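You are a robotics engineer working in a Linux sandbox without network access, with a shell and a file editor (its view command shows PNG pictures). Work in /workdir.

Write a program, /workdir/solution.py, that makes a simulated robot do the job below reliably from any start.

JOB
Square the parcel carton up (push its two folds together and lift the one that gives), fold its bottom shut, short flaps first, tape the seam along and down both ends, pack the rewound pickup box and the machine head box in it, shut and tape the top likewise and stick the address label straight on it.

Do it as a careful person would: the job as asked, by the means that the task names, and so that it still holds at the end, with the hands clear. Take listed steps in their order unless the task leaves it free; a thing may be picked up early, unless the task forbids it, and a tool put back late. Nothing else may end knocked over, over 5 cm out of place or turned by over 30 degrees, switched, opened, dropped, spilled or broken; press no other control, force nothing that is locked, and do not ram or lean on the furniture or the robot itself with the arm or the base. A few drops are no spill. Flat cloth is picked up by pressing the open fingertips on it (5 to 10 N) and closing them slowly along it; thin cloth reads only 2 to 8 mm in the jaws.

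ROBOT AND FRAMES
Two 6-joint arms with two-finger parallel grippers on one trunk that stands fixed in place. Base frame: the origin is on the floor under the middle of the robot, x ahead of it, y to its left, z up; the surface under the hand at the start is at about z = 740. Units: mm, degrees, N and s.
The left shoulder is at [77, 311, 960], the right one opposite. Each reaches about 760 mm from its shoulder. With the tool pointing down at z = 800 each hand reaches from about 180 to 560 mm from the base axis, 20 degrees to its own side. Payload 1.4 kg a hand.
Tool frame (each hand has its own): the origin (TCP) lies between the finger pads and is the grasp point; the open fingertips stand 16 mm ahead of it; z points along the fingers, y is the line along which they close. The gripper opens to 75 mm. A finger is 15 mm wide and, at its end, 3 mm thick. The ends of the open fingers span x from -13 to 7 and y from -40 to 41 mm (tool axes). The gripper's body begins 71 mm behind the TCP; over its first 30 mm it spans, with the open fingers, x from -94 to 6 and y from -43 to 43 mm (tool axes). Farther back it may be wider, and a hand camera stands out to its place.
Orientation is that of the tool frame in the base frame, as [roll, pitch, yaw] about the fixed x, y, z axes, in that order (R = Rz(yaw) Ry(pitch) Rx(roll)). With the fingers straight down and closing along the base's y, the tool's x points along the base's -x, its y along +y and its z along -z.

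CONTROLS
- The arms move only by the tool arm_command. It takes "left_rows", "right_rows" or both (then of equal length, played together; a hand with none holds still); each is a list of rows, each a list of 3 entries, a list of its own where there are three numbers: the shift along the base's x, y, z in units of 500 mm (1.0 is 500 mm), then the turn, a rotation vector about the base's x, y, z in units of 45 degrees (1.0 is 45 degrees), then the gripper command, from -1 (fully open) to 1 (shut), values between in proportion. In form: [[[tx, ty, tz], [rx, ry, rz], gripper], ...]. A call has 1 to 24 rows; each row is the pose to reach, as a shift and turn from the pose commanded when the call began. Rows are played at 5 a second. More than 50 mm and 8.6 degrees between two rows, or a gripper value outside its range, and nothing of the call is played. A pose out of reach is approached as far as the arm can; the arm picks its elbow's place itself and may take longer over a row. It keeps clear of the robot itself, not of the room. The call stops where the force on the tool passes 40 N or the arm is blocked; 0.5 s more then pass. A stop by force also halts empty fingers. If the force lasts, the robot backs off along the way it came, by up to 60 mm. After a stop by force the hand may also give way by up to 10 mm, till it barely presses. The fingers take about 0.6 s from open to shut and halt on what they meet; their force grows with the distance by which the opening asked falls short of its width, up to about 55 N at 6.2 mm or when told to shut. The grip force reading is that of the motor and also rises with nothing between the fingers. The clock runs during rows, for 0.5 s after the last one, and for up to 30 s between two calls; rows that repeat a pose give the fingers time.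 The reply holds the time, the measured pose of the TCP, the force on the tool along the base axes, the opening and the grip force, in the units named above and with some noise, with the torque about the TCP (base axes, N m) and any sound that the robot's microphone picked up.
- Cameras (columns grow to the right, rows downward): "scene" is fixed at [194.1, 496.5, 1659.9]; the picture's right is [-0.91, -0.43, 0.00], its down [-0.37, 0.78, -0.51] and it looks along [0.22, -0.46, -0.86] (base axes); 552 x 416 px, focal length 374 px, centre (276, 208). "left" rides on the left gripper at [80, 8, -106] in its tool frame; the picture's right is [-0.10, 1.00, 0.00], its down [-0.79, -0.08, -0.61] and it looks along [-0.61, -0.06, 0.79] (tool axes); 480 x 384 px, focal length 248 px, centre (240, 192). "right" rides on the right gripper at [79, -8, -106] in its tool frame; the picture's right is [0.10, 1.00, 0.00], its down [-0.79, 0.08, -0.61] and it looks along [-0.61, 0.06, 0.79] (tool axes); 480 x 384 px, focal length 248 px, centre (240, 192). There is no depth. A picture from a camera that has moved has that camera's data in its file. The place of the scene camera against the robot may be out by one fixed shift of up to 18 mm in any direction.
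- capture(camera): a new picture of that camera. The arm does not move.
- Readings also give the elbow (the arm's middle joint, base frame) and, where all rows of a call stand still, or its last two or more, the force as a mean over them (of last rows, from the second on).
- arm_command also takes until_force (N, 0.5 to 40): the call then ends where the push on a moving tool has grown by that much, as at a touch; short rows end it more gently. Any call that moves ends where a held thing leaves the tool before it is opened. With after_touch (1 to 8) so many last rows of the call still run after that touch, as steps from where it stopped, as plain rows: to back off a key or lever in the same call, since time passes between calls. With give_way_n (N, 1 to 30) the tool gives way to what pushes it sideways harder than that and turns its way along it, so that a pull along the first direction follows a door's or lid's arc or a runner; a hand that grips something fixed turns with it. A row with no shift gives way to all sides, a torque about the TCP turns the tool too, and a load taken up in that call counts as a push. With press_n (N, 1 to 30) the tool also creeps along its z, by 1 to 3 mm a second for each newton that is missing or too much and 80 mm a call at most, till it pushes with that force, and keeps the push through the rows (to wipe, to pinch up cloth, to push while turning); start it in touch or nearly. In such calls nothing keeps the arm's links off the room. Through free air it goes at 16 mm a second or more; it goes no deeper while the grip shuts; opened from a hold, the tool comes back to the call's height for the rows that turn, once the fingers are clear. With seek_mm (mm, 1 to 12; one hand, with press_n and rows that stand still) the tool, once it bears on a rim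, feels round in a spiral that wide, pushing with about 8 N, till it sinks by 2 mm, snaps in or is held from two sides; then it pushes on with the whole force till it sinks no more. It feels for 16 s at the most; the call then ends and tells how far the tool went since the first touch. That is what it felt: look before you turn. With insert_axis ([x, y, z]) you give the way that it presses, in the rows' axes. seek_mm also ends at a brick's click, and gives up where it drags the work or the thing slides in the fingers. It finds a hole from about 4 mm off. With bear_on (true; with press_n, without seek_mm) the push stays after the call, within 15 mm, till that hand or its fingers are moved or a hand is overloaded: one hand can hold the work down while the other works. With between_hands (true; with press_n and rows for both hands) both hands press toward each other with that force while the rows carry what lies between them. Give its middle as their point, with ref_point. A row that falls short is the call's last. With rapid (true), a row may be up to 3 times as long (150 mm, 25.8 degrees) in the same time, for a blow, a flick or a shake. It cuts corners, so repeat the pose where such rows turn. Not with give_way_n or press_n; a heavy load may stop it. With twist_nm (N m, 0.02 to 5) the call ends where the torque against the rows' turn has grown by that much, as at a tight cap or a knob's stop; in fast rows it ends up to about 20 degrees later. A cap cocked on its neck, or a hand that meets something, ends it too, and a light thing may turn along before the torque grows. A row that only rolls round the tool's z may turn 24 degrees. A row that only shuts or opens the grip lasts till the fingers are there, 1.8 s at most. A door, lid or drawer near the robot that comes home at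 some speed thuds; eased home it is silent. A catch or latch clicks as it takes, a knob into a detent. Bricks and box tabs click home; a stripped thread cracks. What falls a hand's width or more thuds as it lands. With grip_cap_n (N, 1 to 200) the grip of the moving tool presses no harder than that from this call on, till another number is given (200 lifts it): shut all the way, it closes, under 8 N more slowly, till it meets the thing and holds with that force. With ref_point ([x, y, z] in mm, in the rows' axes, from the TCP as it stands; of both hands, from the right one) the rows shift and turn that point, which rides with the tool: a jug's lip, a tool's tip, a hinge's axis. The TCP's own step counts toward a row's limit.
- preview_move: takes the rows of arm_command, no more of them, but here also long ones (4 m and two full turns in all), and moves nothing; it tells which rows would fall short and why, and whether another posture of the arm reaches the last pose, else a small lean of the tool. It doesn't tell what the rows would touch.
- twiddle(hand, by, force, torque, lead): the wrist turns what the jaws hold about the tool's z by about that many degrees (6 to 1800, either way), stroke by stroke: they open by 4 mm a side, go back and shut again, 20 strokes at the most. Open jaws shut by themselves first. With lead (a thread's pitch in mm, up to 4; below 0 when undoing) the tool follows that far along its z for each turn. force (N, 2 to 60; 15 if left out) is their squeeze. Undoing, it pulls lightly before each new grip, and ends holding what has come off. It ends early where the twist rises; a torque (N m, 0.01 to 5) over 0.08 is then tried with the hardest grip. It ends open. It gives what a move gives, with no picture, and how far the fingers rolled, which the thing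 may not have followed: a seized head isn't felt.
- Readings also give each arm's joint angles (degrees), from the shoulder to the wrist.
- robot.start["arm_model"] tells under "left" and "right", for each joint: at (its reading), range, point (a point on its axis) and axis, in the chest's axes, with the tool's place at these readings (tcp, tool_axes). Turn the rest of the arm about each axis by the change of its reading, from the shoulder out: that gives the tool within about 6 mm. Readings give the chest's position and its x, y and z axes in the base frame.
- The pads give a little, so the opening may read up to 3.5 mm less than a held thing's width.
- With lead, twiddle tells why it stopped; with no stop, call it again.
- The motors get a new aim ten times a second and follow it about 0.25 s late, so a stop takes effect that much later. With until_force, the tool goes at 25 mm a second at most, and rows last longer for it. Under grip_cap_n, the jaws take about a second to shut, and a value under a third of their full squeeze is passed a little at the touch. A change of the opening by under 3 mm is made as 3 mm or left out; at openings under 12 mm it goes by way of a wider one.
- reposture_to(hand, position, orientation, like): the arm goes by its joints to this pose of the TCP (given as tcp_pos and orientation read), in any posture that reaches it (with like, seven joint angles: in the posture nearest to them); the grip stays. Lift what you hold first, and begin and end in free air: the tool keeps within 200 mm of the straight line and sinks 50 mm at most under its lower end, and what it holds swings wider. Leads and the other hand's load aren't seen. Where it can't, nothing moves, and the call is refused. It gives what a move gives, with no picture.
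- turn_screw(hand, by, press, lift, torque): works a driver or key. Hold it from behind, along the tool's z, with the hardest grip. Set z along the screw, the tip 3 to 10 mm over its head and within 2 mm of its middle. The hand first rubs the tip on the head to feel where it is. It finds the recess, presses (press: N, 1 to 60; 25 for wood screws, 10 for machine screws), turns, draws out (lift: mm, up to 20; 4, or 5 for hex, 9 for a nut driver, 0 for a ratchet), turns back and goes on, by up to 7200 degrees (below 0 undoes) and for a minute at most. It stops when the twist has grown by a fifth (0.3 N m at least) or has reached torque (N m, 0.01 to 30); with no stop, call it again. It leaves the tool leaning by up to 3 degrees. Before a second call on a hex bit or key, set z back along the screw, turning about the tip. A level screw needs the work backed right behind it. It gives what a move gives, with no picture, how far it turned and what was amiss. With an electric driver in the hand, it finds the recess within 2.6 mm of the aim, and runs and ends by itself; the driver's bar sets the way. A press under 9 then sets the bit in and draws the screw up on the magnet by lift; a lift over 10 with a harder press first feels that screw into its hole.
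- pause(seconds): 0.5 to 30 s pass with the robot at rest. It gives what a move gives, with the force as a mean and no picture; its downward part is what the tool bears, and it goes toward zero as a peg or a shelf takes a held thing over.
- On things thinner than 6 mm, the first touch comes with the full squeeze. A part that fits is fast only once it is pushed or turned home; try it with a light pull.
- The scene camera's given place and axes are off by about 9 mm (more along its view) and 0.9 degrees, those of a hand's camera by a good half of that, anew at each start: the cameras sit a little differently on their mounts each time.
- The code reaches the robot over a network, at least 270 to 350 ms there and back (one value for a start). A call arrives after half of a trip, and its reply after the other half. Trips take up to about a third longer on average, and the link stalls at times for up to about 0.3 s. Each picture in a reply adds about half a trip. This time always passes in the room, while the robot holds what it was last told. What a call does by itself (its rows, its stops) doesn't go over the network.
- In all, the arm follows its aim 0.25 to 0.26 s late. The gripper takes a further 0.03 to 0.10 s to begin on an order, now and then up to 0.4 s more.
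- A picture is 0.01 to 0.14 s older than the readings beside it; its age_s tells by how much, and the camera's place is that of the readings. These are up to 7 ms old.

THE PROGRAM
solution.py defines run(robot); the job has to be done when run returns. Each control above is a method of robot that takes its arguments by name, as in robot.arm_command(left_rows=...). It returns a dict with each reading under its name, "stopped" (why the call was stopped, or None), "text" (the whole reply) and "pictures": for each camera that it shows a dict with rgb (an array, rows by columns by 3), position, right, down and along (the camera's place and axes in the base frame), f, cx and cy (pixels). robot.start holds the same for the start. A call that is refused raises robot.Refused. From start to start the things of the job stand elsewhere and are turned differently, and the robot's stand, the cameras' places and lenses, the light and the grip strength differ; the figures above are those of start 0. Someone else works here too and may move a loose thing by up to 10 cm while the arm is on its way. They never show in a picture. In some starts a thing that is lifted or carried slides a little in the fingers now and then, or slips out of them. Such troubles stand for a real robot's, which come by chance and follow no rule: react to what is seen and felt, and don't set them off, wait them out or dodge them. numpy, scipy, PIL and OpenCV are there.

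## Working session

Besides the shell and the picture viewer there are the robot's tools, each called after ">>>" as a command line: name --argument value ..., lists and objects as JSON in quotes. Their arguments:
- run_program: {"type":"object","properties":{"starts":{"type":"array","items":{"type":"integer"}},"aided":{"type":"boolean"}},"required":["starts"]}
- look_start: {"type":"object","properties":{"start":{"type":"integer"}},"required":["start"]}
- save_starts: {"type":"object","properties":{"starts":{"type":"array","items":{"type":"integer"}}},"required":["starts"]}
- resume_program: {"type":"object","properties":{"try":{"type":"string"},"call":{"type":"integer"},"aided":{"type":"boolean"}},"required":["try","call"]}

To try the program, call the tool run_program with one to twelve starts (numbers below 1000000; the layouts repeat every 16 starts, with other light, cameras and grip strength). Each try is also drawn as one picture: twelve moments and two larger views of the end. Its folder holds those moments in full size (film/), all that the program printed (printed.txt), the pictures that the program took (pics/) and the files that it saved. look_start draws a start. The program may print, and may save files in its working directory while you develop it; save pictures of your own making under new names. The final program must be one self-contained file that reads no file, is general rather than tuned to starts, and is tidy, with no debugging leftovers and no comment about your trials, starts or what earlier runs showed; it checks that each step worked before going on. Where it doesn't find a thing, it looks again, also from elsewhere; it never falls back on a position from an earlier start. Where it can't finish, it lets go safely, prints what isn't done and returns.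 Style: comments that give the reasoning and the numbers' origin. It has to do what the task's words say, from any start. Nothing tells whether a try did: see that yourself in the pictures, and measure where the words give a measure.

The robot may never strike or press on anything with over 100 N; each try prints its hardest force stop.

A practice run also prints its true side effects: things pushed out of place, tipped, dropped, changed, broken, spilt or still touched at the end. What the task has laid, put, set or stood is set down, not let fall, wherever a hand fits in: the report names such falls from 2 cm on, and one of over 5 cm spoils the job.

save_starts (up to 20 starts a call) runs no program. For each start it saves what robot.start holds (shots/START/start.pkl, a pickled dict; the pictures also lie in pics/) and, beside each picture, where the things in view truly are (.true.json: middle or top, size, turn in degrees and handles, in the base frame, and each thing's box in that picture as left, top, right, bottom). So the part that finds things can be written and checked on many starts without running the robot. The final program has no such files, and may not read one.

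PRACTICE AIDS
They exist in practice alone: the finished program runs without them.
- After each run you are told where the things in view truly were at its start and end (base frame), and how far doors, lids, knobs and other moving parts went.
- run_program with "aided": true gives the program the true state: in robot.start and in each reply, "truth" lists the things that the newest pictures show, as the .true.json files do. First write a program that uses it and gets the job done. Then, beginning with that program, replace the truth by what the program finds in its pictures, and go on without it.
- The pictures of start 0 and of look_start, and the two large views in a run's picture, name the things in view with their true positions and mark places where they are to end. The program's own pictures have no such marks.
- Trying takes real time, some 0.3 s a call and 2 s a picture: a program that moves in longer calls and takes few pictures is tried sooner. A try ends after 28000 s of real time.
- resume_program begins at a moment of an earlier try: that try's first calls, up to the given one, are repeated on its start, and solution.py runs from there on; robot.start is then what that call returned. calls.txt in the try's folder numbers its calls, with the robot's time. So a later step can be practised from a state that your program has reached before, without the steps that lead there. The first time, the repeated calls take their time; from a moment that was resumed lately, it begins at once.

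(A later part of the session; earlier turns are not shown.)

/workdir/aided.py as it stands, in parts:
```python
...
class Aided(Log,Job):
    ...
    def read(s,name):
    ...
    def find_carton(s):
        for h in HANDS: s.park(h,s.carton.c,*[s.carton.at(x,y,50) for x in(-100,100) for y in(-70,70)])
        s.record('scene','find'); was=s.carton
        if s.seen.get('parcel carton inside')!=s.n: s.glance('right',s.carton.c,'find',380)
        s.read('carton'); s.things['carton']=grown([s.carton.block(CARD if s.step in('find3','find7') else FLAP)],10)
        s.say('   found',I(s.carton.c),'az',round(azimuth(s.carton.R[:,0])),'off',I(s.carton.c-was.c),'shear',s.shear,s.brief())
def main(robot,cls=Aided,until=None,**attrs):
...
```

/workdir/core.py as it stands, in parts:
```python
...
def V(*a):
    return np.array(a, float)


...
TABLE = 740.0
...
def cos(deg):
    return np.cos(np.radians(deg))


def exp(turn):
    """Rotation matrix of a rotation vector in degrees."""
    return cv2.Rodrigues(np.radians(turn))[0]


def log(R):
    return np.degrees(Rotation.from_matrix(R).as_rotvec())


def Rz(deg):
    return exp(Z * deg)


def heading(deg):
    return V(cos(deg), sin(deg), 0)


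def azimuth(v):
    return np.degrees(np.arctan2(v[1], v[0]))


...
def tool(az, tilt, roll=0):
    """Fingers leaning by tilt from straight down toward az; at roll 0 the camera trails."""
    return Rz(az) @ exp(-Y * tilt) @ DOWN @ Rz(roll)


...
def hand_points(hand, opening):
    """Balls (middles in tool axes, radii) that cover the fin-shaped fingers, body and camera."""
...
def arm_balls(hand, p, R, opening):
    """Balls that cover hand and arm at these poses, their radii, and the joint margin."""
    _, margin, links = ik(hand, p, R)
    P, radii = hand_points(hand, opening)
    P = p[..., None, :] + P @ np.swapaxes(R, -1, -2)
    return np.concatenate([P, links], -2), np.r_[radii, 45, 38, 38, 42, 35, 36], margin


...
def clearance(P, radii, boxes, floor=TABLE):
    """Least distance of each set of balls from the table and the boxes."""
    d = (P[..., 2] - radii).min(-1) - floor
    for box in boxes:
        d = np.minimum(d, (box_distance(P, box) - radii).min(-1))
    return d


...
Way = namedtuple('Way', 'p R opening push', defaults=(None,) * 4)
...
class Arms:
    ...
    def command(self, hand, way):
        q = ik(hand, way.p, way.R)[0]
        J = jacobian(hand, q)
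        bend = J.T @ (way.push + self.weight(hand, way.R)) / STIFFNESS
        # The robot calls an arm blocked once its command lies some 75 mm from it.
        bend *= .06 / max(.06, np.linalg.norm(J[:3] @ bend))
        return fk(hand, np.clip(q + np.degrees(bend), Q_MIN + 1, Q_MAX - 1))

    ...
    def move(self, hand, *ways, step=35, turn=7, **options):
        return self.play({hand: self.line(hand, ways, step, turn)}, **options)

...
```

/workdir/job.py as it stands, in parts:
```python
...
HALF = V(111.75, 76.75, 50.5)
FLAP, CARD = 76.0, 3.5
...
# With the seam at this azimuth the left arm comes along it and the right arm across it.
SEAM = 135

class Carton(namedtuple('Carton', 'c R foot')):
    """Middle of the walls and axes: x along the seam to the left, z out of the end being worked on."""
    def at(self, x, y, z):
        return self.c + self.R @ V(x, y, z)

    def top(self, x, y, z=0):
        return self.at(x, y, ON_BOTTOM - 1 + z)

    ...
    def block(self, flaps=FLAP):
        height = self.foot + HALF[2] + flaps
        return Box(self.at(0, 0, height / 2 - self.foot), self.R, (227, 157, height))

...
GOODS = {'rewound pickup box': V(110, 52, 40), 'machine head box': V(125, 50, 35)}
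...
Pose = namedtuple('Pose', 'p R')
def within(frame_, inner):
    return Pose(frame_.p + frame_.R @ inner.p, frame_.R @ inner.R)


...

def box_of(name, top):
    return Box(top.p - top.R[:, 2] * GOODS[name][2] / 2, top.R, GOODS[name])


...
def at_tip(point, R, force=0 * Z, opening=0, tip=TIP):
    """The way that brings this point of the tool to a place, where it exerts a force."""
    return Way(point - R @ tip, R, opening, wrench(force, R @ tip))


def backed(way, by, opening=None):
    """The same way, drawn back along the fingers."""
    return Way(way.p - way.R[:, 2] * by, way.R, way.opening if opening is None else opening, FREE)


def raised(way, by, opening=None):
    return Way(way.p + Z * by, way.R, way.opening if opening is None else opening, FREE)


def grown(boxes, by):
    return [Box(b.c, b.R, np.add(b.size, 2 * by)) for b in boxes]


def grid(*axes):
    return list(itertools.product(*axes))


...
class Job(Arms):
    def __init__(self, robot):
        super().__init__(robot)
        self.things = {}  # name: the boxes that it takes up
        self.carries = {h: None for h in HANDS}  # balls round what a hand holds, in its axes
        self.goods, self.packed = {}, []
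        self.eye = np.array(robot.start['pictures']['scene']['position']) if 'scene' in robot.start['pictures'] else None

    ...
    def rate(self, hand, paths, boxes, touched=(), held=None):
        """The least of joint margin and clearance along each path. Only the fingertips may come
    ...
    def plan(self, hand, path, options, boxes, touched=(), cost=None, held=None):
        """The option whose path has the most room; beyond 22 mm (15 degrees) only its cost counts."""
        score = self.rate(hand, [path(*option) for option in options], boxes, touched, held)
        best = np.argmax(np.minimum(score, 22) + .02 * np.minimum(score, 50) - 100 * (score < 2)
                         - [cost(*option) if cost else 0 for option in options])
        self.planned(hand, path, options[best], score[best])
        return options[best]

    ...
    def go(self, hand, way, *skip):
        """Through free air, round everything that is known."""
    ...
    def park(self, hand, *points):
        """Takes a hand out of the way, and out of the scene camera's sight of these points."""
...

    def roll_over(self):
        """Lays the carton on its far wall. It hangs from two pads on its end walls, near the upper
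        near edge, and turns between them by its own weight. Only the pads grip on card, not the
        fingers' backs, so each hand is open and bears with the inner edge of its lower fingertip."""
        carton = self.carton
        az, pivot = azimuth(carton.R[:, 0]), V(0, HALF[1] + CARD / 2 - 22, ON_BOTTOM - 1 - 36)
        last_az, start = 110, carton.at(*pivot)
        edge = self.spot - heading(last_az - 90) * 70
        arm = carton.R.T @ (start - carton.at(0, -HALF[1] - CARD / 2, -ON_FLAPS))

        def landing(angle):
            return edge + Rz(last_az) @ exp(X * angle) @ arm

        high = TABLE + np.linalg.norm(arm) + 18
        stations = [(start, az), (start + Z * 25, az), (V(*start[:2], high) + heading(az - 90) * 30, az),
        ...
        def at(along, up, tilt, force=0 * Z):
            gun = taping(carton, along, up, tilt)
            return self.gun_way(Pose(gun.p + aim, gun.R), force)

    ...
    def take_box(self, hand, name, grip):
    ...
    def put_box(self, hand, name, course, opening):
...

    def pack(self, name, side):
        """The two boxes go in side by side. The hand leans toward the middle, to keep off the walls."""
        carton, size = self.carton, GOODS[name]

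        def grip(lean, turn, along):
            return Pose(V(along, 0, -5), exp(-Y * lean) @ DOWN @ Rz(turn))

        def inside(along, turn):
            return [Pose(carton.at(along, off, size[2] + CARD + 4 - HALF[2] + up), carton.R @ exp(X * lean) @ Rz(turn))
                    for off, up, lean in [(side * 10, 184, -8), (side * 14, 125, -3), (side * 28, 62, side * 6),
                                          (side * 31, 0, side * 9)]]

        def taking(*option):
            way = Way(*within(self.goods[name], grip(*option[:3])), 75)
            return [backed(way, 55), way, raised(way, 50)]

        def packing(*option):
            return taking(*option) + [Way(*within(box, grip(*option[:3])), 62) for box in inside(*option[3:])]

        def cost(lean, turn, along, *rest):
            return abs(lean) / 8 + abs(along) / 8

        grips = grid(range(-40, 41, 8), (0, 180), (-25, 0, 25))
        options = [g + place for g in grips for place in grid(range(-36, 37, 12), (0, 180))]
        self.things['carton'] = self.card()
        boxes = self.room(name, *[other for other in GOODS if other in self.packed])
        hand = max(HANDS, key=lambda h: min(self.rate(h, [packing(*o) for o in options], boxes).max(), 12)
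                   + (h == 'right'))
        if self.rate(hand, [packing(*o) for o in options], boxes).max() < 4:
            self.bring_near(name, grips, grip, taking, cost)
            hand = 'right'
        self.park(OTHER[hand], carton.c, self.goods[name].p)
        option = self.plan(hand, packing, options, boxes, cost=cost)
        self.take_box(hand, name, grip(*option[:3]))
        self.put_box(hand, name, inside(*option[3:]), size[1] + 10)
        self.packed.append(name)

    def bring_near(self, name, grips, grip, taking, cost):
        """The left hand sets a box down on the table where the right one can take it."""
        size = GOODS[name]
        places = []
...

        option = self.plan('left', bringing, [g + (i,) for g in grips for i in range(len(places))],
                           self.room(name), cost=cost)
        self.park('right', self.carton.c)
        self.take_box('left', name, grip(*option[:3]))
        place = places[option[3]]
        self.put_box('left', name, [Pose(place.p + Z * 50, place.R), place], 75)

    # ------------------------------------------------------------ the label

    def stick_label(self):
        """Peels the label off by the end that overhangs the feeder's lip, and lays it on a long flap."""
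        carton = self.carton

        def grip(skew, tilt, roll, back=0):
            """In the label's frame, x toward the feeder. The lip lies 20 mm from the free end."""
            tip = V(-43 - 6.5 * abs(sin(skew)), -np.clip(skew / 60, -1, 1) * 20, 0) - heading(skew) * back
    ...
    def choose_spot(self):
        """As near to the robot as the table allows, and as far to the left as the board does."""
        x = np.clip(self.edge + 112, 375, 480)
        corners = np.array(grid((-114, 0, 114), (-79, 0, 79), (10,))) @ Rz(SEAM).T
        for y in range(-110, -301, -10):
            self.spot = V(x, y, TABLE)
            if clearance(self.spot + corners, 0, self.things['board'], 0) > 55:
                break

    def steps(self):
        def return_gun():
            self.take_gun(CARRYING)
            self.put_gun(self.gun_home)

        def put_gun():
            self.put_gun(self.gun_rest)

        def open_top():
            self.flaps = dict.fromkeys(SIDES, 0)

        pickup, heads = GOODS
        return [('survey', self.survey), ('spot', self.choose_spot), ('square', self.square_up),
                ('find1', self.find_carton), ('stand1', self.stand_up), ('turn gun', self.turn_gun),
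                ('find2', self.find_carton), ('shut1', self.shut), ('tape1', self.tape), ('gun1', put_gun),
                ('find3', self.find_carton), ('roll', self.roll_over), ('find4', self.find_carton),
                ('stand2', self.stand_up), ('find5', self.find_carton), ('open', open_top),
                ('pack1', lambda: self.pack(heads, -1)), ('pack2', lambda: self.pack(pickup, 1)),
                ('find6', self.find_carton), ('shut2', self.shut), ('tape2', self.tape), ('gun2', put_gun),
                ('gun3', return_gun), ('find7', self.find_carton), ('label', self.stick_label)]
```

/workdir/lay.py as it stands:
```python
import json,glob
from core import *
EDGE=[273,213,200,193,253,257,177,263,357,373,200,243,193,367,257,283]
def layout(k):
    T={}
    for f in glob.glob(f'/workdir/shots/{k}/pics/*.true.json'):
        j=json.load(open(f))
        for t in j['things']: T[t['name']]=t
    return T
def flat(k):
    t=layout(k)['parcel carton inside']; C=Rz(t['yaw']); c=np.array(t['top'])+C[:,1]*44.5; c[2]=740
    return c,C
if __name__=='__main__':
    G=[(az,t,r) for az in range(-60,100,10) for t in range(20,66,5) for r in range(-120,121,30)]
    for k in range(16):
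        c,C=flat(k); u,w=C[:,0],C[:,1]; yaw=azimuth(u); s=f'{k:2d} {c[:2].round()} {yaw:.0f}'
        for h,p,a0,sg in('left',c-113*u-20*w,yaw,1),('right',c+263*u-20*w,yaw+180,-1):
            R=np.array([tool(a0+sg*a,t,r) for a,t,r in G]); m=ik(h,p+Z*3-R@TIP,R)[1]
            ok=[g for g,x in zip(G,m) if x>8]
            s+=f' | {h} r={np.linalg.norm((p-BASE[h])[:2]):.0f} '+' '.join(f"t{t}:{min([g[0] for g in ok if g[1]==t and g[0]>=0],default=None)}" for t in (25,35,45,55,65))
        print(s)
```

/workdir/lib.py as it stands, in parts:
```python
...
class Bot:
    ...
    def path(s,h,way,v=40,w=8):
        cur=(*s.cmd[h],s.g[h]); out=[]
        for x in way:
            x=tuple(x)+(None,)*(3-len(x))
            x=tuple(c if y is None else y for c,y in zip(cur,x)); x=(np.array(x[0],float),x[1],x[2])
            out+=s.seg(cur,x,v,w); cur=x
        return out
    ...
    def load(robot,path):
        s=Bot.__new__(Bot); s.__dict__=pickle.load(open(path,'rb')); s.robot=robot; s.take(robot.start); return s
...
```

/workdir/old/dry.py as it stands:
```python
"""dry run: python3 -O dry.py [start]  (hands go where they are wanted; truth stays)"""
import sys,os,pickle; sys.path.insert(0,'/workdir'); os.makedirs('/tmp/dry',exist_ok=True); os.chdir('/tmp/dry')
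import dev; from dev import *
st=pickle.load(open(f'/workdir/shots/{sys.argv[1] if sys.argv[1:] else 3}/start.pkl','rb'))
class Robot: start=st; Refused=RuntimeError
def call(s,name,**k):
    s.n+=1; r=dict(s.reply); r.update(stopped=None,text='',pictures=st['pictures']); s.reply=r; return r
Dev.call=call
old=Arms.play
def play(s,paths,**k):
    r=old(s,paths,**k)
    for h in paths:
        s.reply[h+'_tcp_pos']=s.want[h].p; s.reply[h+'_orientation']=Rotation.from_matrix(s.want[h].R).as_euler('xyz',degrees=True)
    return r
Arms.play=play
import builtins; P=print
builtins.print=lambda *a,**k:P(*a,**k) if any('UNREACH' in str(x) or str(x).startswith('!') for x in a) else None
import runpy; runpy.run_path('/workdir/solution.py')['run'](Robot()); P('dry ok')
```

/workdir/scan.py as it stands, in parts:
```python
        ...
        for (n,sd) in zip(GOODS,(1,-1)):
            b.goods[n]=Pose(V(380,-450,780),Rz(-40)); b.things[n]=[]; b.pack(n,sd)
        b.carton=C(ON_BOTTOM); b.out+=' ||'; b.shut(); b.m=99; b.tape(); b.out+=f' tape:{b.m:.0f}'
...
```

```bash
cd /workdir; python3 - <<'E'
s=open('job.py').read()
a=s.index("    def pack(self, name, side):"); b=s.index("    # ------------------------------------------------------------ the label")
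s=s[:a]+'''    def pack(self, name, side):
        """The two boxes go in side by side. The hand, 194 mm long with its camera, fits between the
        short flaps best when it leans by 16 degrees; it also leans toward the middle, off the wall."""
        carton, size = self.carton, GOODS[name]

        def taking(turn):
            way = Way(*within(self.goods[name], box_grip(16, 180, 0, turn)), 75)
            return [backed(way, 55), way, raised(way, 50)]

        def course(turn, end):
            return [Pose(carton.at(27 * cos(end), off, size[2] + CARD + 5 - HALF[2] + up),
                         carton.R @ exp(X * lean) @ Rz(end - turn))
                    for off, up, lean in [(side * 8, 184, -6), (side * 12, 125, 0), (side * 24, 62, side * 11),
                                          (side * 30, 0, side * 15)]]

        def packing(turn, end):
            return [Way(*within(box, box_grip(16, 180, 0, turn)), 60) for box in course(turn, end)]

        if self.rate('right', [taking(0), taking(180)], self.room(name)).max() < 8:
            self.bring_near(name)
        self.park('left', carton.c, self.goods[name].p)
        turn, = self.plan('right', taking, [(0,), (180,)], self.room(name))
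        _, end = self.plan('right', packing, [(turn, 0), (turn, 180)], self.room('carton', *GOODS))
        self.take_box('right', name, box_grip(16, 180, 0, turn))
        self.put_box('right', name, course(turn, end), size[1] + 10)

    def bring_near(self, name):
        """The left hand sets a box down on the table where the right one can take it."""
        size, room = GOODS[name], self.room(name)
        places = []
        for x, y, yaw in grid(np.arange(self.edge + 40, 560, 20), range(-200, 161, 20), range(0, 360, 20)):
            box = Pose(V(x, y, TABLE + size[2]), Rz(yaw))
            corners = box.p + (np.array(grid((-.5, 0, .5), (-.8, .8), (-.9,))) * size) @ box.R.T
            if corners[:, 0].min() > self.edge and clearance(corners, 0, room, 0) > 15:
                places.append(box)
        ease = self.rate('right', [[Way(*within(box, box_grip(16, 180, 0, 0)), 75)] for box in places], room)
        best = np.argsort(-np.minimum(ease, 25) - [box.p[1] / 50 for box in places])[:40]
        places = [(Pose(places[i].p, places[i].R @ Rz(turn)), ease[i]) for i in best for turn in (0, 180)]

        def bringing(place, *grip):
            ways = [Way(*within(box, box_grip(*grip)), 75) for box in (self.goods[name], places[place][0])]
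            return [backed(ways[0], 55), ways[0], raised(ways[1], 50), ways[1]]

        def cost(place, lean, roll, along, turn):
            return lean / 8 + abs(along) / 8 + 22 - min(places[place][1], 22)

        options = grid(range(len(places)), (0, 15, 30, 40), (0,), (0, -25), (0, 180))
        place, *grip = self.plan('left', bringing, options, room, cost=cost)
        place = places[place][0]
        self.park('right', self.carton.c, place.p)
        self.take_box('left', name, box_grip(*grip))
        self.put_box('left', name, [Pose(place.p + Z * 50, place.R), place], 75)

'''+s[b:]
s=s.replace('''def box_of(''','''def box_grip(lean, roll, along, turn):
    """The hand in the frame of a box's top, its jaws across the box."""
    return Pose(heading(turn) * along - Z * 5, tool(turn, lean, roll))


def box_of(''')
s=s.replace("self.goods, self.packed = {}, []","self.goods = {}")
open('job.py','w').write(s)
E
sed -i 's/b.goods\[n\]=Pose(V(380,-450,780),Rz(-40))/b.goods[n]=Pose(V(380,-450,780),Rz(60))/' scan.py
(python3 scan.py 105 > /tmp/s1.txt 2>&1 &  python3 scan.py 120 > /tmp/s2.txt 2>&1; wait; python3 scan.py 135 > /tmp/s3.txt 2>&1 & python3 scan.py 90 > /tmp/s0.txt 2>&1; wait); cat /tmp/s0.txt /tmp/s1.txt /tmp/s2.txt /tmp/s3.txt | sed 's/oldi//g; s/lrolli/lro/; s/rrolli/rro/;s/rpacki/pk/g; s/rtakin:[0-9]*//g; s/rflatt/fin/g; s/lcorne/co/g; s/lpress/pr/g'
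```

```text
90 375 -120  rh:20 lf:14 co:32 rf:24 fin:8 rf:39 lf:22 pr:-0 tape:-24 lro:58 rro:30 rstand:23  pk:11  pk:11 || rh:34 lf:14 co:32 rf:23 fin:8 rf:32 lf:24 pr:-0 tape:-9
90 375 -170  rh:10 lf:14 co:32 rf:24 fin:8 rf:39 lf:21 pr:-0 tape:-0 lro:58 rro:16 rstand:20  pk:22  pk:23 || rh:34 lf:14 co:32 rf:24 fin:8 rf:32 lf:22 pr:-0 tape:-0
90 375 -220  rh:6 lf:14 co:32 rf:24 fin:8 rf:39 lf:18 pr:-0 tape:-0 lro:58 rro:10 rstand:25  pk:36  pk:37 || rh:25 lf:14 co:32 rf:24 fin:8 rf:32 lf:18 pr:-1 tape:-1
90 425 -120  rh:20 lf:14 co:30 rf:24 fin:8 rf:39 lf:17 pr:-0 tape:-22 lro:81 rro:42 rstand:25  pk:13  pk:14 || rh:34 lf:14 co:30 rf:24 fin:8 rf:36 lf:22 pr:-0 tape:-7
90 425 -170  rh:10 lf:14 co:32 rf:24 fin:8 rf:39 lf:18 pr:-0 tape:-0 lro:89 rro:31 rstand:28  pk:24  pk:25 || rh:34 lf:14 co:32 rf:24 fin:8 rf:35 lf:17 pr:-1 tape:-1
90 425 -220  rh:7 lf:10 co:32 rf:24 fin:8 rf:39 lf:14 pr:-1 tape:-1 lro:72 rro:6 rstand:23  pk:37  pk:37 || rh:26 lf:14 co:32 rf:24 fin:8 rf:34 lf:18 pr:-0 tape:-0
90 480 -120  rh:17 lf:13 co:28 rf:24 fin:8 rf:39 lf:14 pr:-0 tape:-25 lro:74 rro:34 rstand:26  pk:16  pk:17 || rh:34 lf:14 co:28 rf:24 fin:8 rf:39 lf:14 pr:-0 tape:-11
90 480 -170  rh:7 lf:9 co:23 rf:24 fin:8 rf:39 lf:14 pr:-0 tape:-3 lro:60 rro:17 rstand:28  pk:27  pk:27 || rh:32 lf:14 co:32 rf:24 fin:8 rf:39 lf:14 pr:-0 tape:-0
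90 480 -220  rh:4 lf:7 co:9 rf:24 fin:8 rf:39 lf:-2 pr:-0 tape:-6 lro:43 rro:-12 rstand:34  pk:30  pk:28 || rh:24 lf:9 co:19 rf:24 fin:8 rf:38 lf:14 pr:-0 tape:-0
105 375 -120  rh:8 lf:14 co:32 rf:24 fin:8 rf:39 lf:24 pr:-0 tape:-0 lro:58 rro:30 rstand:23  pk:34  pk:34 || rh:29 lf:14 co:25 rf:24 fin:8 rf:32 lf:24 pr:-0 tape:-0
105 375 -170  rh:6 lf:14 co:32 rf:24 fin:4 rf:39 lf:24 pr:-0 tape:-0 lro:62 rro:27 rstand:19  pk:35  pk:36 || rh:28 lf:14 co:31 rf:24 fin:4 rf:32 lf:25 pr:-0 tape:-0
105 375 -220  rh:10 lf:11 co:32 rf:23 fin:5 rf:39 lf:25 pr:-0 tape:-0 lro:62 rro:10 rstand:25  pk:32  pk:33 || rh:31 lf:14 co:32 rf:23 fin:5 rf:32 lf:29 pr:-1 tape:-1
105 425 -120  rh:5 lf:14 co:32 rf:24 fin:8 rf:39 lf:25 pr:-0 tape:-0 lro:59 rro:42 rstand:25  pk:33  pk:32 || rh:25 lf:14 co:32 rf:24 fin:8 rf:36 lf:25 pr:-0 tape:-0
105 425 -170  rh:7 lf:11 co:32 rf:24 fin:4 rf:39 lf:22 pr:-0 tape:-0 lro:59 rro:31 rstand:22  pk:31  pk:30 || rh:26 lf:14 co:32 rf:24 fin:4 rf:36 lf:26 pr:-1 tape:-0
105 425 -220  rh:11 lf:11 co:32 rf:22 fin:5 rf:39 lf:23 pr:-0 tape:-0 lro:59 rro:16 rstand:23  pk:31  pk:31 || rh:31 lf:11 co:32 rf:22 fin:5 rf:36 lf:23 pr:-0 tape:-0
105 480 -120  rh:-2 lf:14 co:32 rf:24 fin:8 rf:39 lf:19 pr:-0 tape:-0 lro:80 rro:34 rstand:25  pk:22  pk:20 || rh:23 lf:14 co:32 rf:24 fin:8 rf:39 lf:21 pr:-1 tape:-1
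105 480 -170  rh:3 lf:11 co:32 rf:24 fin:4 rf:39 lf:17 pr:-0 tape:-0 lro:85 rro:17 rstand:28  pk:21  pk:19 || rh:25 lf:14 co:32 rf:24 fin:4 rf:39 lf:20 pr:-0 tape:-0
105 480 -220  rh:9 lf:7 co:32 rf:24 fin:5 rf:39 lf:15 pr:-1 tape:-1 lro:65 rro:16 rstand:36  pk:25  pk:23 || rh:27 lf:11 co:32 rf:23 fin:5 rf:39 lf:18 pr:-0 tape:-0
120 375 -120  rh:10 lf:9 co:32 rf:24 fin:5 rf:39 lf:29 pr:7 tape:17 lro:51 rro:13 rstand:22  pk:30  pk:30 || rh:23 lf:14 co:18 rf:23 fin:5 rf:35 lf:22 pr:29 tape:17
120 375 -170  rh:14 lf:11 co:32 rf:22 fin:5 rf:39 lf:28 pr:22 tape:17 lro:51 rro:0 rstand:22  pk:35  pk:36 || rh:27 lf:11 co:28 rf:22 fin:5 rf:36 lf:36 pr:27 tape:17
120 375 -220  rh:17 lf:11 co:32 rf:22 fin:5 rf:39 lf:24 pr:23 tape:17 lro:49 rro:-14 rstand:20  pk:34  pk:34 || rh:27 lf:11 co:32 rf:22 fin:5 rf:36 lf:36 pr:26 tape:17
120 425 -120  rh:10 lf:11 co:32 rf:24 fin:5 rf:39 lf:22 pr:-0 tape:-0 lro:63 rro:10 rstand:26  pk:28  pk:27 || rh:29 lf:11 co:27 rf:23 fin:5 rf:36 lf:28 pr:9 tape:17
120 425 -170  rh:15 lf:11 co:32 rf:22 fin:5 rf:39 lf:27 pr:11 tape:8 lro:60 rro:-1 rstand:31  pk:34  pk:34 || rh:27 lf:11 co:32 rf:22 fin:5 rf:36 lf:33 pr:19 tape:17
120 425 -220  rh:18 lf:4 co:32 rf:22 fin:5 rf:39 lf:27 pr:20 tape:16 lro:56 rro:-18 rstand:23  pk:28  pk:29 || rh:27 lf:11 co:32 rf:22 fin:5 rf:39 lf:29 pr:23 tape:17
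120 480 -120  rh:6 lf:11 co:32 rf:20 fin:5 rf:39 lf:28 pr:-0 tape:-0 lro:73 rro:2 rstand:31  pk:21  pk:18 || rh:23 lf:11 co:32 rf:23 fin:5 rf:39 lf:24 pr:-0 tape:-0
120 480 -170  rh:12 lf:11 co:32 rf:20 fin:5 rf:39 lf:25 pr:3 tape:2 lro:73 rro:-6 rstand:29  pk:29  pk:27 || rh:32 lf:11 co:32 rf:22 fin:5 rf:39 lf:24 pr:-0 tape:-0
120 480 -220  rh:14 lf:4 co:32 rf:20 fin:-1 rf:39 lf:24 pr:3 tape:13 lro:65 rro:-26 rstand:25  pk:24  pk:25 || rh:35 lf:7 co:32 rf:22 fin:5 rf:39 lf:24 pr:8 tape:5
135 375 -120  rh:17 lf:11 co:32 rf:22 fin:5 rf:39 lf:29 pr:31 tape:17 lro:27 rro:-17 rstand:22  pk:33  pk:33 || rh:27 lf:18 co:22 rf:22 fin:5 rf:36 lf:28 pr:31 tape:17
135 375 -170  rh:19 lf:11 co:32 rf:22 fin:4 rf:39 lf:29 pr:31 tape:17 lro:25 rro:-26 rstand:26  pk:21  pk:22 || rh:27 lf:18 co:25 rf:22 fin:5 rf:39 lf:33 pr:31 tape:17
135 375 -220  rh:22 lf:11 co:32 rf:20 fin:-1 rf:39 lf:24 pr:31 tape:17 lro:22 rro:-39 rstand:20  pk:15  pk:16 || rh:27 lf:11 co:25 rf:20 fin:5 rf:39 lf:29 pr:31 tape:15
135 425 -120  rh:15 lf:4 co:32 rf:20 fin:2 rf:39 lf:24 pr:31 tape:17 lro:43 rro:-22 rstand:26  pk:25  pk:26 || rh:23 lf:18 co:29 rf:22 fin:5 rf:39 lf:28 pr:31 tape:17
135 425 -170  rh:16 lf:9 co:32 rf:19 fin:-1 rf:39 lf:24 pr:31 tape:17 lro:40 rro:-38 rstand:29  pk:15  pk:16 || rh:23 lf:11 co:32 rf:22 fin:5 rf:39 lf:29 pr:31 tape:17
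135 425 -220  rh:19 lf:9 co:32 rf:20 fin:-7 rf:39 lf:31 pr:26 tape:17 lro:37 rro:-54 rstand:23  pk:7  pk:7 || rh:23 lf:11 co:32 rf:20 fin:5 rf:39 lf:24 pr:31 tape:15
135 480 -120  rh:9 lf:4 co:32 rf:19 fin:-5 rf:39 lf:24 pr:26 tape:17 lro:53 rro:-45 rstand:25  pk:19  pk:20 || rh:31 lf:9 co:32 rf:20 fin:5 rf:39 lf:29 pr:31 tape:17
135 480 -170  rh:9 lf:9 co:32 rf:19 fin:-9 rf:39 lf:24 pr:26 tape:17 lro:49 rro:-64 rstand:21  pk:9  pk:10 || rh:35 lf:9 co:32 rf:19 fin:-1 rf:39 lf:27 pr:26 tape:17
135 480 -220  rh:12 lf:7 co:32 rf:16 fin:-21 rf:39 lf:23 pr:26 tape:17 lro:45 rro:-69 rstand:20  pk:-1  pk:0 || rh:38 lf:7 co:32 rf:19 fin:-3 rf:39 lf:26 pr:26 tape:17
```

```bash
cd /workdir; python3 - <<'E'
s=open('job.py').read()
s=s.replace("SEAM = 135","SEAM = 128")
s=s.replace("for y in range(-110, -301, -10):","for y in range(-160, -301, -10):")
s=s.replace('''    def roll_over(self):''','''    def swing(self, az):
        """Turns the carton to the right on the table: pushed at its left end, it pivots on the right one."""
        carton = self.carton
        turn, pivot = az - azimuth(carton.R[:, 0]), carton.top(-105, 0)
        contact = carton.top(92, HALF[1] + CARD / 2 + 3, -22) - pivot

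        def swinging(skew, tilt, roll):
            return [at_tip(pivot + Rz(angle) @ contact, tool(az - 80 + skew, tilt, roll))
                    for angle in np.linspace(7, turn, 5)]

        option = self.plan('right', swinging, grid((-30, 0, 30), (20, 30, 40), (-90, 0, 90)), self.room('carton'),
                           [[carton.block(CARD)]] + [[]] * 4, lambda skew, tilt, roll: abs(skew) / 10 + abs(tilt - 30) / 5)
        ways = swinging(*option)
        self.go('right', raised(ways[0], 40))
        self.move('right', *ways, step=9)
        self.move('right', backed(ways[-2], 10), raised(ways[-2], 50), step=20)
        self.carton = Carton(carton.c + (Rz(turn) - np.eye(3)) @ (carton.c - pivot), Rz(az), carton.foot)
        self.things['carton'] = grown([self.carton.block(CARD)], 10)

    def roll_over(self):''')
s=s.replace("last_az, start = 110,","last_az, start = 102,")
s=s.replace("('find3', self.find_carton), ('roll'","('find3', self.find_carton), ('swing', lambda: self.swing(98)), ('find3b', self.find_carton), ('roll'")
open('job.py','w').write(s)
s=open('aided.py').read()
s=s.replace("s.step in('find3','find7')","s.step in('find3','find3b','find7')")
open('aided.py','w').write(s)
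s=open('dry.py').read()
s=s.replace("s.step in('find3','find7')","s.step in('find3','find3b','find7')")
open('dry.py','w').write(s)
E
(python3 dry.py 3 & python3 dry.py 9; wait); for k in 3 9; do grep -v '^==' /tmp/dry/start$k/log.txt | sed 's/   plan//' | tr '\n' ';'; tail -1 /tmp/dry/start$k/log.txt; grep == /tmp/dry/start$k/log.txt | tail -1; done
```

```text
failed in pack1
 left pushing (35, 0, -90) 14; right pushing (35, -16, 90) 12; right stand (0, 0, -1, 6) 3; right turning (-20, -80, 30) 28; right holding (-70, -15, 1) 17; left folding (0, 50, -90, 0) 11; left corner (-75, 1) 32; right folding (-60, 30, -30, 0) 22; right flattening (20, 0) 5; right folding (0, 50, 0, 0) 39; left folding (30, 50, 30, 0) 24; left pressing (50, 62, -90, 50, -30) 31; right swinging (0, 30, 0) 48; left rolling (-20, -90) 73; right rolling (-30, 90) 32; right stand (0, -15, -1, 0) 24; left bringing (1, 0, 0, 0, 0) 15; right taking (180,) 30; right packing (180, 180) 36; left bringing (1, 0, 0, 0, 0) 20; right taking (180,) 29; right packing (180, 180) 36; right holding (-50, 0, -1) 27; left folding (-60, 40, -60, 0) 18; left corner (-75, 1) 26; right folding (-60, 30, -30, 0) 22; right flattening (20, 0) 5; right folding (0, 40, 60, 0) 36; left folding (30, 40, -150, 0) 35; left pressing (50, 62, -90, 50, -30) 31; left labelling (0, 45, 90, 1, 180) 29; left dabbing (-60, 30, -90) 33;   plan left dabbing (-60, 30, -90) 33
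== label call 316 t861 real 42
 left pushing (35, -40, -90) 16; right pushing (35, -24, 90) 23; right stand (0, -15, -1, 18) 28; right turning (-40, 20, 50) 29;  UNREACHABLE right 35 36 [-31 78 14 80 4 -26] 0.0;  UNREACHABLE right 4 5 [-30 84 14 73 4 -25] -4.0;  UNREACHABLE right 0 3 [-30 84 14 73 4 -25] -4.0;  UNREACHABLE right 3 4 [-30 81 14 77 4 -25] -6.0;  UNREACHABLE right 0 16 [-30 79 16 76 5 -29] 0.0; right holding (-50, -15, 1) 14; left folding (0, 60, -90, 0) 4; left corner (-75, 1) 32; right folding (-90, 40, 90, 0) 19; right flattening (25, 0) -1;  UNREACHABLE right 7 8 [5 43 58 87 47 44] 1.0;  UNREACHABLE right 0 9 [5 43 60 85 47 44] 3.0;  UNREACHABLE right 6 7 [4 41 58 90 47 42] -2.0; right folding (0, 50, 0, 0) 39;  UNREACHABLE right 0 36 [4 39 60 89 47 40] -1.0; left folding (60, 50, 60, 0) 27; left pressing (80, 62, -90, 50, -30) 19; right swinging (0, 30, 0) 49; left rolling (-20, -90) 59; right rolling (-40, 90) 29; right stand (0, -30, -1, 6) 21;ck2', lambda: self.pack(pickup, 1)),;                      ~~~~~~~~~^^^^^^^^^^^;  File "/workdir/job.py", line 727, in pack;    self.bring_near(name);    ~~~~~~~~~~~~~~~^^^^^^;  File "/workdir/job.py", line 743, in bring_near;    ease = self.rate('right', [[Way(*within(box, box_grip(16, 180, 0, 0)), 75)] for box in places], room);  File "/workdir/job.py", line 158, in rate;    score = 1.5 * ik(hand, p, R)[1].min(1);                  ~~^^^^^^^^^^^^;  File "/workdir/core.py", line 105, in ik;    W = p - R @ HAND - BASE[hand];            ~~^~~~~~;ValueError: matmul: Input operand 1 has a mismatch in its core dimension 0, with gufunc signature (n?,k),(k,m?)->(n?,m?) (size 3 is different from 0);;
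== pack1 call 173 t480 real 17
```

```bash
cd /workdir
cat > solution.py <<'E'
import sys; sys.path.insert(0,'/workdir')
from aided import *
def run(robot):
    main(robot)
E
```

```text
(no output)
```

>>> run_program --starts '[3,0]' --aided true

```text
start 3: the program ran to its end; ended at 55 s after 21 calls; force stops 0; side effects: none; picture: runs/061_start3/film.png
truly, at the start (base frame, mm): parcel carton middle [375.0, -42.0, 742.0], turned -99.0 degrees; rewound pickup box middle [441.0, 300.0, 772.0], turned 10.0 degrees; parcel carton inside top [331.0, -35.0, 818.0], turned -99.0 degrees; machine head box middle [458.0, 211.0, 769.0], turned 10.0 degrees; address label middle [602.0, 283.0, 827.0], turned -80.0 degrees; parcel carton front bottom flap middle [288.0, -28.0, 742.0], turned to 0.0 degrees (shut 90.0, open 0.0); parcel carton left bottom flap middle [297.0, 6.0, 748.0], turned to 0.0 degrees (shut 90.0, open 0.0); parcel carton left wall middle [381.0, -7.0, 748.0], turned to 2.0 degrees (shut 90.0, open 0.0); parcel carton back bottom flap middle [264.0, -176.0, 751.0], turned to 0.0 degrees (shut 90.0, open 0.0); parcel carton back wall middle [352.0, -190.0, 751.0], turned to 178.0 degrees (shut 90.0, open 0.0); parcel carton front top flap middle [463.0, -56.0, 742.0], turned to 0.0 degrees (shut 90.0, open 0.0); parcel carton left top flap middle [465.0, -20.0, 748.0], turned to 0.0 degrees (shut 90.0, open 0.0); parcel carton back top flap middle [439.0, -204.0, 751.0], turned to 0.0 degrees (shut 90.0, open 0.0); olive work board middle [536.0, 271.0, 746.0], turned -80.0 degrees; label feeder middle [628.0, 288.0, 789.0], turned -80.0 degrees; red tape gun middle [434.0, -450.0, 769.0], turned -22.0 degrees
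truly, at the end (base frame, mm): parcel carton middle [370.0, -74.0, 742.0], turned -98.0 degrees; rewound pickup box middle [441.0, 300.0, 772.0], turned 10.0 degrees; parcel carton inside top [325.0, -68.0, 818.0], turned -98.0 degrees; machine head box middle [458.0, 211.0, 769.0], turned 10.0 degrees; address label middle [602.0, 283.0, 827.0], turned -80.0 degrees; parcel carton right wall middle [344.0, -257.0, 744.0], turned to 2.0 degrees (shut 90.0, open 0.0); parcel carton right bottom flap middle [260.0, -245.0, 744.0], turned to 0.0 degrees (shut 90.0, open 0.0); parcel carton back wall middle [349.0, -222.0, 751.0], turned to 178.0 degrees (shut 90.0, open 0.0); parcel carton back bottom flap middle [261.0, -210.0, 751.0], turned to 0.0 degrees (shut 90.0, open 0.0); parcel carton left wall middle [375.0, -39.0, 748.0], turned to 2.0 degrees (shut 90.0, open 0.0); parcel carton left bottom flap middle [290.0, -27.0, 748.0], turned to 0.0 degrees (shut 90.0, open 0.0); parcel carton left top flap middle [459.0, -51.0, 748.0], turned to 0.0 degrees (shut 90.0, open 0.0); parcel carton front bottom flap middle [282.0, -62.0, 742.0], turned to 0.0 degrees (shut 90.0, open 0.0); parcel carton back top flap middle [437.0, -235.0, 751.0], turned to 0.0 degrees (shut 90.0, open 0.0); parcel carton front top flap middle [458.0, -86.0, 742.0], turned to 0.0 degrees (shut 90.0, open 0.0); red tape gun middle [434.0, -450.0, 769.0], turned -22.0 degrees
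truly, parts that move: parcel carton front bottom flap turns from 90 (shut) to 0 (open) degrees: 0 at the start, 0 to 0 on the way, 0 at the end; parcel carton left bottom flap turns from 90 (shut) to 0 (open) degrees: 0 at the start, 0 to 0 on the way, 0 at the end; parcel carton left wall turns from 90 (shut) to 0 (open) degrees: 2 at the start, 2 to 2 on the way, 2 at the end; parcel carton back bottom flap turns from 90 (shut) to 0 (open) degrees: 0 at the start, 0 to 0 on the way, 0 at the end; parcel carton back wall turns from 90 (shut) to 0 (open) degrees: 178 at the start, 178 to 178 on the way, 178 at the end; parcel carton front top flap turns from 90 (shut) to 0 (open) degrees: 0 at the start, 0 to 0 on the way, 0 at the end; parcel carton left top flap turns from 90 (shut) to 0 (open) degrees: 0 at the start, 0 to 0 on the way, 0 at the end; parcel carton back top flap turns from 90 (shut) to 0 (open) degrees: 0 at the start, 0 to 0 on the way, 0 at the end
failed in square

start 0: the program ran to its end; ended at 28 s after 11 calls; force stops 0; side effects: none; picture: runs/061_start0/film.png
truly, at the start (base frame, mm): rewound pickup box middle [609.0, 105.0, 772.0], turned -174.0 degrees; parcel carton inside top [478.0, -128.0, 818.0], turned -108.0 degrees; machine head box middle [600.0, 195.0, 769.0], turned -174.0 degrees; address label middle [450.0, 135.0, 827.0], turned 96.0 degrees; parcel carton back bottom flap middle [390.0, -257.0, 751.0], turned to 0.0 degrees (shut 90.0, open 0.0); parcel carton front bottom flap middle [436.0, -114.0, 742.0], turned to 0.0 degrees (shut 90.0, open 0.0); parcel carton left bottom flap middle [450.0, -82.0, 748.0], turned to 0.0 degrees (shut 90.0, open 0.0); parcel carton back wall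 middle [474.0, -284.0, 751.0], turned to 178.0 degrees (shut 90.0, open 0.0); parcel carton left wall middle [531.0, -108.0, 748.0], turned to 2.0 degrees (shut 90.0, open 0.0); label feeder middle [424.0, 132.0, 789.0], turned 96.0 degrees; parcel carton back top flap middle [559.0, -311.0, 751.0], turned to 0.0 degrees (shut 90.0, open 0.0); parcel carton front top flap middle [605.0, -169.0, 742.0], turned to 0.0 degrees (shut 90.0, open 0.0); parcel carton left top flap middle [612.0, -134.0, 748.0], turned to 0.0 degrees (shut 90.0, open 0.0); olive work board middle [517.0, 141.0, 746.0], turned 96.0 degrees
truly, at the end (base frame, mm): parcel carton middle [520.0, -141.0, 742.0], turned -108.0 degrees; rewound pickup box middle [609.0, 105.0, 772.0], turned -174.0 degrees; parcel carton inside top [478.0, -128.0, 818.0], turned -108.0 degrees; machine head box middle [600.0, 195.0, 769.0], turned -174.0 degrees; address label middle [450.0, 135.0, 827.0], turned 96.0 degrees; label feeder middle [424.0, 132.0, 789.0], turned 96.0 degrees; parcel carton back wall middle [474.0, -284.0, 751.0], turned to 178.0 degrees (shut 90.0, open 0.0); parcel carton back bottom flap middle [390.0, -257.0, 751.0], turned to 0.0 degrees (shut 90.0, open 0.0); parcel carton back top flap middle [559.0, -311.0, 751.0], turned to 0.0 degrees (shut 90.0, open 0.0); olive work board middle [517.0, 141.0, 746.0], turned 96.0 degrees; parcel carton front bottom flap middle [436.0, -114.0, 742.0], turned to 0.0 degrees (shut 90.0, open 0.0); parcel carton left wall middle [531.0, -108.0, 748.0], turned to 2.0 degrees (shut 90.0, open 0.0); parcel carton left bottom flap middle [450.0, -82.0, 748.0], turned to 0.0 degrees (shut 90.0, open 0.0); parcel carton front top flap middle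 [605.0, -169.0, 742.0], turned to 0.0 degrees (shut 90.0, open 0.0); parcel carton left top flap middle [612.0, -134.0, 748.0], turned to 0.0 degrees (shut 90.0, open 0.0); red tape gun middle [528.0, -529.0, 769.0], turned 0.0 degrees
truly, parts that move: parcel carton back bottom flap turns from 90 (shut) to 0 (open) degrees: 0 at the start, 0 to 0 on the way, 0 at the end; parcel carton front bottom flap turns from 90 (shut) to 0 (open) degrees: 0 at the start, 0 to 0 on the way, 0 at the end; parcel carton left bottom flap turns from 90 (shut) to 0 (open) degrees: 0 at the start, 0 to 0 on the way, 0 at the end; parcel carton back wall turns from 90 (shut) to 0 (open) degrees: 178 at the start, 178 to 178 on the way, 178 at the end; parcel carton left wall turns from 90 (shut) to 0 (open) degrees: 2 at the start, 2 to 2 on the way, 2 at the end; parcel carton back top flap turns from 90 (shut) to 0 (open) degrees: 0 at the start, 0 to 0 on the way, 0 at the end; parcel carton front top flap turns from 90 (shut) to 0 (open) degrees: 0 at the start, 0 to 0 on the way, 0 at the end; parcel carton left top flap turns from 90 (shut) to 0 (open) degrees: 0 at the start, 0 to 0 on the way, 0 at the end
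failed in square
```

```bash
cd /workdir; cat runs/061_start3/log.txt | tail -n +6 | cut -c1-200; cat runs/061_start0/log.txt | tail -n 12| cut -c1-200; cat runs/012_start3/solution.py | tail -n +3; cat runs/012_start3/printed.txt | cut -c1-170 | head -40
```

```text
   plan left viewing (80, 340, 300) 33
== spot call 10 t30 real 39
== square call 10 t30 real 39
   plan left pushing (35, 0, -90) 14
   plan right pushing (35, -16, 90) 12
  #20 !  right hand out of reach, approached as far as the arm can: row 4 (row 4: the arm would meet the robot's body; short by 11.0 mm and 3.0 degrees)
oth(pushed(0, 16), pushed(0, 16))
    ~~~~^^^^^^^^^^^^^^^^^^^^^^^^^^^^^^
  File "/workdir/job.py", line 254, in both
    self.move_both(*[[stage(h) for stage in stages] for h in HANDS], step=step)
    ~~~~~~~~~~~~~~^^^^^^^^^^^^^^^^^^^^^^^^^^^^^^^^^^^^^^^^^^^^^^^^^^^^^^^^^^^^^
  File "/workdir/core.py", line 370, in move_both
    return self.play({'left': self.line('left', left, step, turn),
           ~~~~~~~~~^^^^^^^^^^^^^^^^^^^^^^^^^^^^^^^^^^^^^^^^^^^^^^
                      'right': self.line('right', right, step, turn)})
                      ^^^^^^^^^^^^^^^^^^^^^^^^^^^^^^^^^^^^^^^^^^^^^^^^
  File "/workdir/job.py", line 198, in play
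    raise Trouble(stopped)
job.Trouble: out of reach

   plan left pushing (35, -40, -90) -4
        cost=lambda tilt, skew, roll: abs(tilt - 40) / 4 + abs(skew) / 4)
  File "/workdir/job.py", line 176, in plan
    self.planned(hand, path, options[best], score[best])
    ~~~~~~~~~~~~^^^^^^^^^^^^^^^^^^^^^^^^^^^^^^^^^^^^^^^^
  File "/workdir/aided.py", line 33, in planned
    s.say('   plan',hand,path.__name__,tuple(int(x) for x in option),round(score)); super().planned(hand,path,option,score)
                                                                                    ~~~~~~~~~~~~~~~^^^^^^^^^^^^^^^^^^^^^^^^
  File "/workdir/job.py", line 181, in planned
    raise Trouble(f'the {hand} hand finds no room for {path.__name__}')
job.Trouble: the left hand finds no room for pushing

from kin import *
def run(robot):
    b=Bot(robot); Z=V(0,0,1); zt={}
    for hl,hr in [(0,8.5)]:
        c,yaw,C=carton(b); u=C[:,0]
        RL=tool(yaw+9,35,90); RR=tool(yaw+180,35,90)
        RL=max([tool(yaw+9,35,r) for r in(-90,90)],key=lambda R:ik('left',c-120*u+20*Z,R)[1])
        b.both([(tip(c-122*u+50*Z,RL),RL,1),(tip(c-122*u+20*Z,RL),)],[(tip(c+275*u+50*Z,RR),RR,1),(tip(c+275*u+15*Z,RR),)],quiet=True)
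        for h in('left','right'):
            r=b.rel(h,[0,0,-40],v=5,until_force=4,quiet=True); zt[h]=tipof(b.pose(h))[2]; b.rel(h,[0,0,1],quiet=True)
        Rw={'left':RL,'right':RR}; zw={'left':zt['left']+hl,'right':zt['right']+hr}
        def step(dl,dr,gain=.8,lift=None):
            way={}
            for h,d in(('left',dl),('right',-dr)):
                p,R=b.pose(h); pc,Rc=b.cmd[h]
                up=(zw[h]-tipof((p,R))[2])*gain
                if h=='left': up=np.clip((b.F(h)[2]-3)*.4,-2,4)
                if h=='right' and lift is not None: up=lift
                way[h]=b.path(h,[(pc+d*u+Z*up,exp(.6*rv(Rw[h]@R.T))@Rc)],v=4)
            keep={h:way[h][-1][:2] for h in way}
            r=b.play(way,quiet=True)
            if not r['stopped']: b.cmd.update(keep)
            return r
        def rep(k):
            print(k,b.F('left'),b.F('right'),np.round([tipof(b.pose(h))[2]-zt[h] for h in zt],1),b.truth['parcel carton left wall']['now'],b.truth['parcel carton back wall']['centre'][2],b.truth['parcel carton inside']['top'])
        step(0,0); step(6,6); step(6,4); step(3,3); b.cap('scene')
        for k in range(8): step(7,7)
        rep(0); b.save('pushed')
        for k in range(12):
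            r=step(0,1,lift=4); rep(k)
            if r['stopped'] or b.truth['parcel carton left wall']['now']>15: break
        b.cap('scene'); b.show('left'); b.show('right'); b.save('open')
  STOP stopped in row 5 (left hand): the force on the tool changed by as much as w
  STOP stopped in row 5 (right hand): the force on the tool changed by as much as 
0 [-0.2 18.5 10.6] [ -4.7 -16.1   6.5] [0. 6.] 2.0 751.0 [332.0, -35.0, 819.0]
== saved pushed call 18
0 [ 1.4 18.  10. ] [ -3.7 -14.6   3.4] [0.3 6.1] 2.0 751.0 [332.0, -35.0, 819.0]
1 [-4.3 17.6  8.2] [ -3.6 -15.4   2.6] [0.2 6.3] 2.0 751.0 [332.0, -35.0, 819.0]
2 [-0.3 16.3  8.2] [ -1.  -15.5  -1.2] [0.5 7.4] 2.0 751.0 [332.0, -35.0, 819.0]
3 [ 1.4 15.8  6.9] [ -2.  -15.8  -0.4] [0.7 8.2] 2.1 752.0 [333.0, -36.0, 819.0]
4 [-1.2 16.9  6.1] [  0.5 -18.4  -1.7] [ 0.8 10. ] 2.7 754.0 [333.0, -36.0, 819.0]
5 [ 0.6 15.5  4.6] [ -4.1 -14.3  -0.7] [ 1.1 13.2] 4.0 757.0 [334.0, -36.0, 819.0]
6 [ 0.3 16.6  6.9] [  0.6 -16.9  -0.8] [ 1.  18.5] 6.3 763.0 [335.0, -37.0, 819.0]
7 [-0.4 15.5  4.1] [ -1.5 -17.2   0.9] [ 1.2 21.9] 7.9 766.0 [337.0, -37.0, 819.0]
8 [-0.1 15.7  5.5] [ -0.5 -16.    0.4] [ 1.2 26.5] 9.7 771.0 [337.0, -37.0, 819.0]
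9 [ 0.1 15.7  4. ] [ -1.6 -17.3   1.7] [ 1.3 30.8] 11.3 775.0 [337.0, -38.0, 819.0]
10 [-0.7 16.7  3.9] [ -2.  -16.4   1.5] [ 1.2 34.8] 12.9 779.0 [337.0, -37.0, 819.0]
11 [-1.6 15.8  3.7] [ -2.  -16.8   2.2] [ 1.3 42.8] 16.1 787.0 [337.0, -38.0, 819.0]
#31 t40 l p [392.8  68.3 761.2] err [  8.   50.9 -23.5] [11.2 -0.2  4.2] F [-1.6 15.8  3.7] op 0.0 q [ 20  45 104  18  57  24]
#31 t40 r p [ 355.3 -298.1  797.5] err [ 12.1 -54.9 -26.9] [-14.6  -4.4   1.1] F [ -2.  -16.8   2.2] op 0.0 q [-17  34 114  39  55 -10]
== saved open call 31
```

```bash
cd /workdir; cat > t.py <<'E'
from aided import *
for run in '061_start0','061_start3':
  b=Aided.__new__(Aided); b.__dict__.update(pickle.load(open(glob.glob(f'runs/{run}/ck_square*')[0],'rb')))
  middle,(right,ahead,_)=b.flat.p,b.flat.R.T
  for hand,fold,inw in ('left',middle-right*113-ahead*15,right),('right',middle+right*263-ahead*15,-right):
    print(run,hand)
    for tilt in 28,35,45,55:
      for roll in 90,-90:
        s=f'  t{tilt} r{roll:3d}'
        for skew in range(-48,49,12):
            R=tool(azimuth(inw),tilt,roll)@exp(Y*skew); w=at_tip(fold+Z*2-inw*14,R)
            P,r,m=arm_balls(hand,w.p,w.R,0); d=clearance(P,r,b.room('carton'),-1e3); palm=np.r_[hand_points(hand,0)[0][:,2]<-30,[True]*6]; t=(P[:,2]-r)[palm].min()-740
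            p,Rc=b.command(hand,at_tip(fold,R,inw*16)); P,r,mc=arm_balls(hand,p,Rc,0)
            s+=f' | {m:3.0f} {min(d,t):3.0f} {clearance(P,r,BODY,0):3.0f}' if m>0 else ' |            '
        print(s)
E
python3 t.py
```

```text
061_start0 left
  t28 r 90 |             |             |             |             |             |             |             |             |            
  t28 r-90 |  62 -12 175 |  46  -3 189 |  22  -9 170 |             |             |             |             |             |            
  t35 r 90 |             |             |             |             |             |             |             |             |            
  t35 r-90 |  58 -15 174 |  48  -7 189 |  24 -16 171 |             |             |             |             |             |            
  t45 r 90 |             |             |             |             |             |             |             |             |            
  t45 r-90 |  51 -18 170 |  50 -13 185 |  25 -25 170 |             |             |             |             |             |            
  t55 r 90 |             |             |             |             |             |             |             |             |            
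  t55 r-90 |  42 -31 165 |  47 -17 179 |  27 -33 166 |             |             |             |             |             |            
061_start0 right
  t28 r 90 |  27  -0  57 |  38  26 107 |  53  35 115 |  59  40 131 |  43  16 155 |  22   0 183 |             |             |            
  t28 r-90 |             |             |             |             |             |             |             |             |            
  t35 r 90 |  28  -3  51 |  40  22  99 |  50  31 111 |  52  29 127 |  40  15 151 |  18  -3 178 |             |             |            
  t35 r-90 |             |             |             |             |             |             |             |             |            
  t45 r 90 |  31  -6  44 |  41  15  92 |  40  16 109 |  42  11 124 |  33  10 147 |  10  -1 161 |             |             |            
  t45 r-90 |             |             |             |             |             |             |             |             |            
  t55 r 90 |  25 -10  39 |  31   2  88 |  30  -2 110 |  33  -1 124 |  24   4 148 |             |             |             |            
  t55 r-90 |             |             |             |             |             |             |             |             |            
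061_start3 left
  t28 r 90 |             |             |             |             |             |             |             |             |            
  t28 r-90 |  23  -0  37 |  31  26  79 |  43  22  85 |  57  24 102 |  60  21 127 |  38  18 154 |  15  20 164 |             |            
  t35 r 90 |             |             |             |             |             |             |             |             |            
  t35 r-90 |  19  -3  33 |  30  22  78 |  42  10  84 |  56  11 102 |  53  14 127 |  39   9 155 |  14  12 164 |             |            
  t45 r 90 |             |             |             |             |             |             |             |             |            
  t45 r-90 |   7  -6  29 |  29  12  71 |  40  -1  84 |  46   1 103 |  43   3 128 |  39  -5 157 |  12   2 161 |             |            
  t55 r 90 |             |             |             |             |             |             |             |             |            
  t55 r-90 |             |  21 -10  67 |  40 -13  90 |  35 -15 107 |  33  -5 133 |  34 -11 161 |   5  -9 153 |             |            
061_start3 right
  t28 r 90 |   1  -5 -11 |  11  22  27 |  23  24  15 |  37  19  19 |  50  17  46 |  44  17  77 |  28   5 109 |  13 -20 140 |            
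  t28 r-90 |             |             |             |             |             |             |             |             |            
  t35 r 90 |   3 -14 -17 |  13  11  19 |  26  12  17 |  39  12  17 |  53   6  42 |  40  10  74 |  25  -0 106 |  10 -30 137 |            
  t35 r-90 |             |             |             |             |             |             |             |             |            
  t45 r 90 |   7 -28 -32 |  17  -0   7 |  30  -5  22 |  42  -0  18 |  46  -2  40 |  34  -3  71 |  19 -22 103 |   4 -48 134 |            
  t45 r-90 |             |             |             |             |             |             |             |             |            
  t55 r 90 |  11 -44 -51 |  22  -1  -0 |  30 -10  29 |  34  -8  27 |  39  -6  45 |  25 -29  73 |  11 -48 104 |             |            
  t55 r-90 |             |             |             |             |             |             |             |             |            
```

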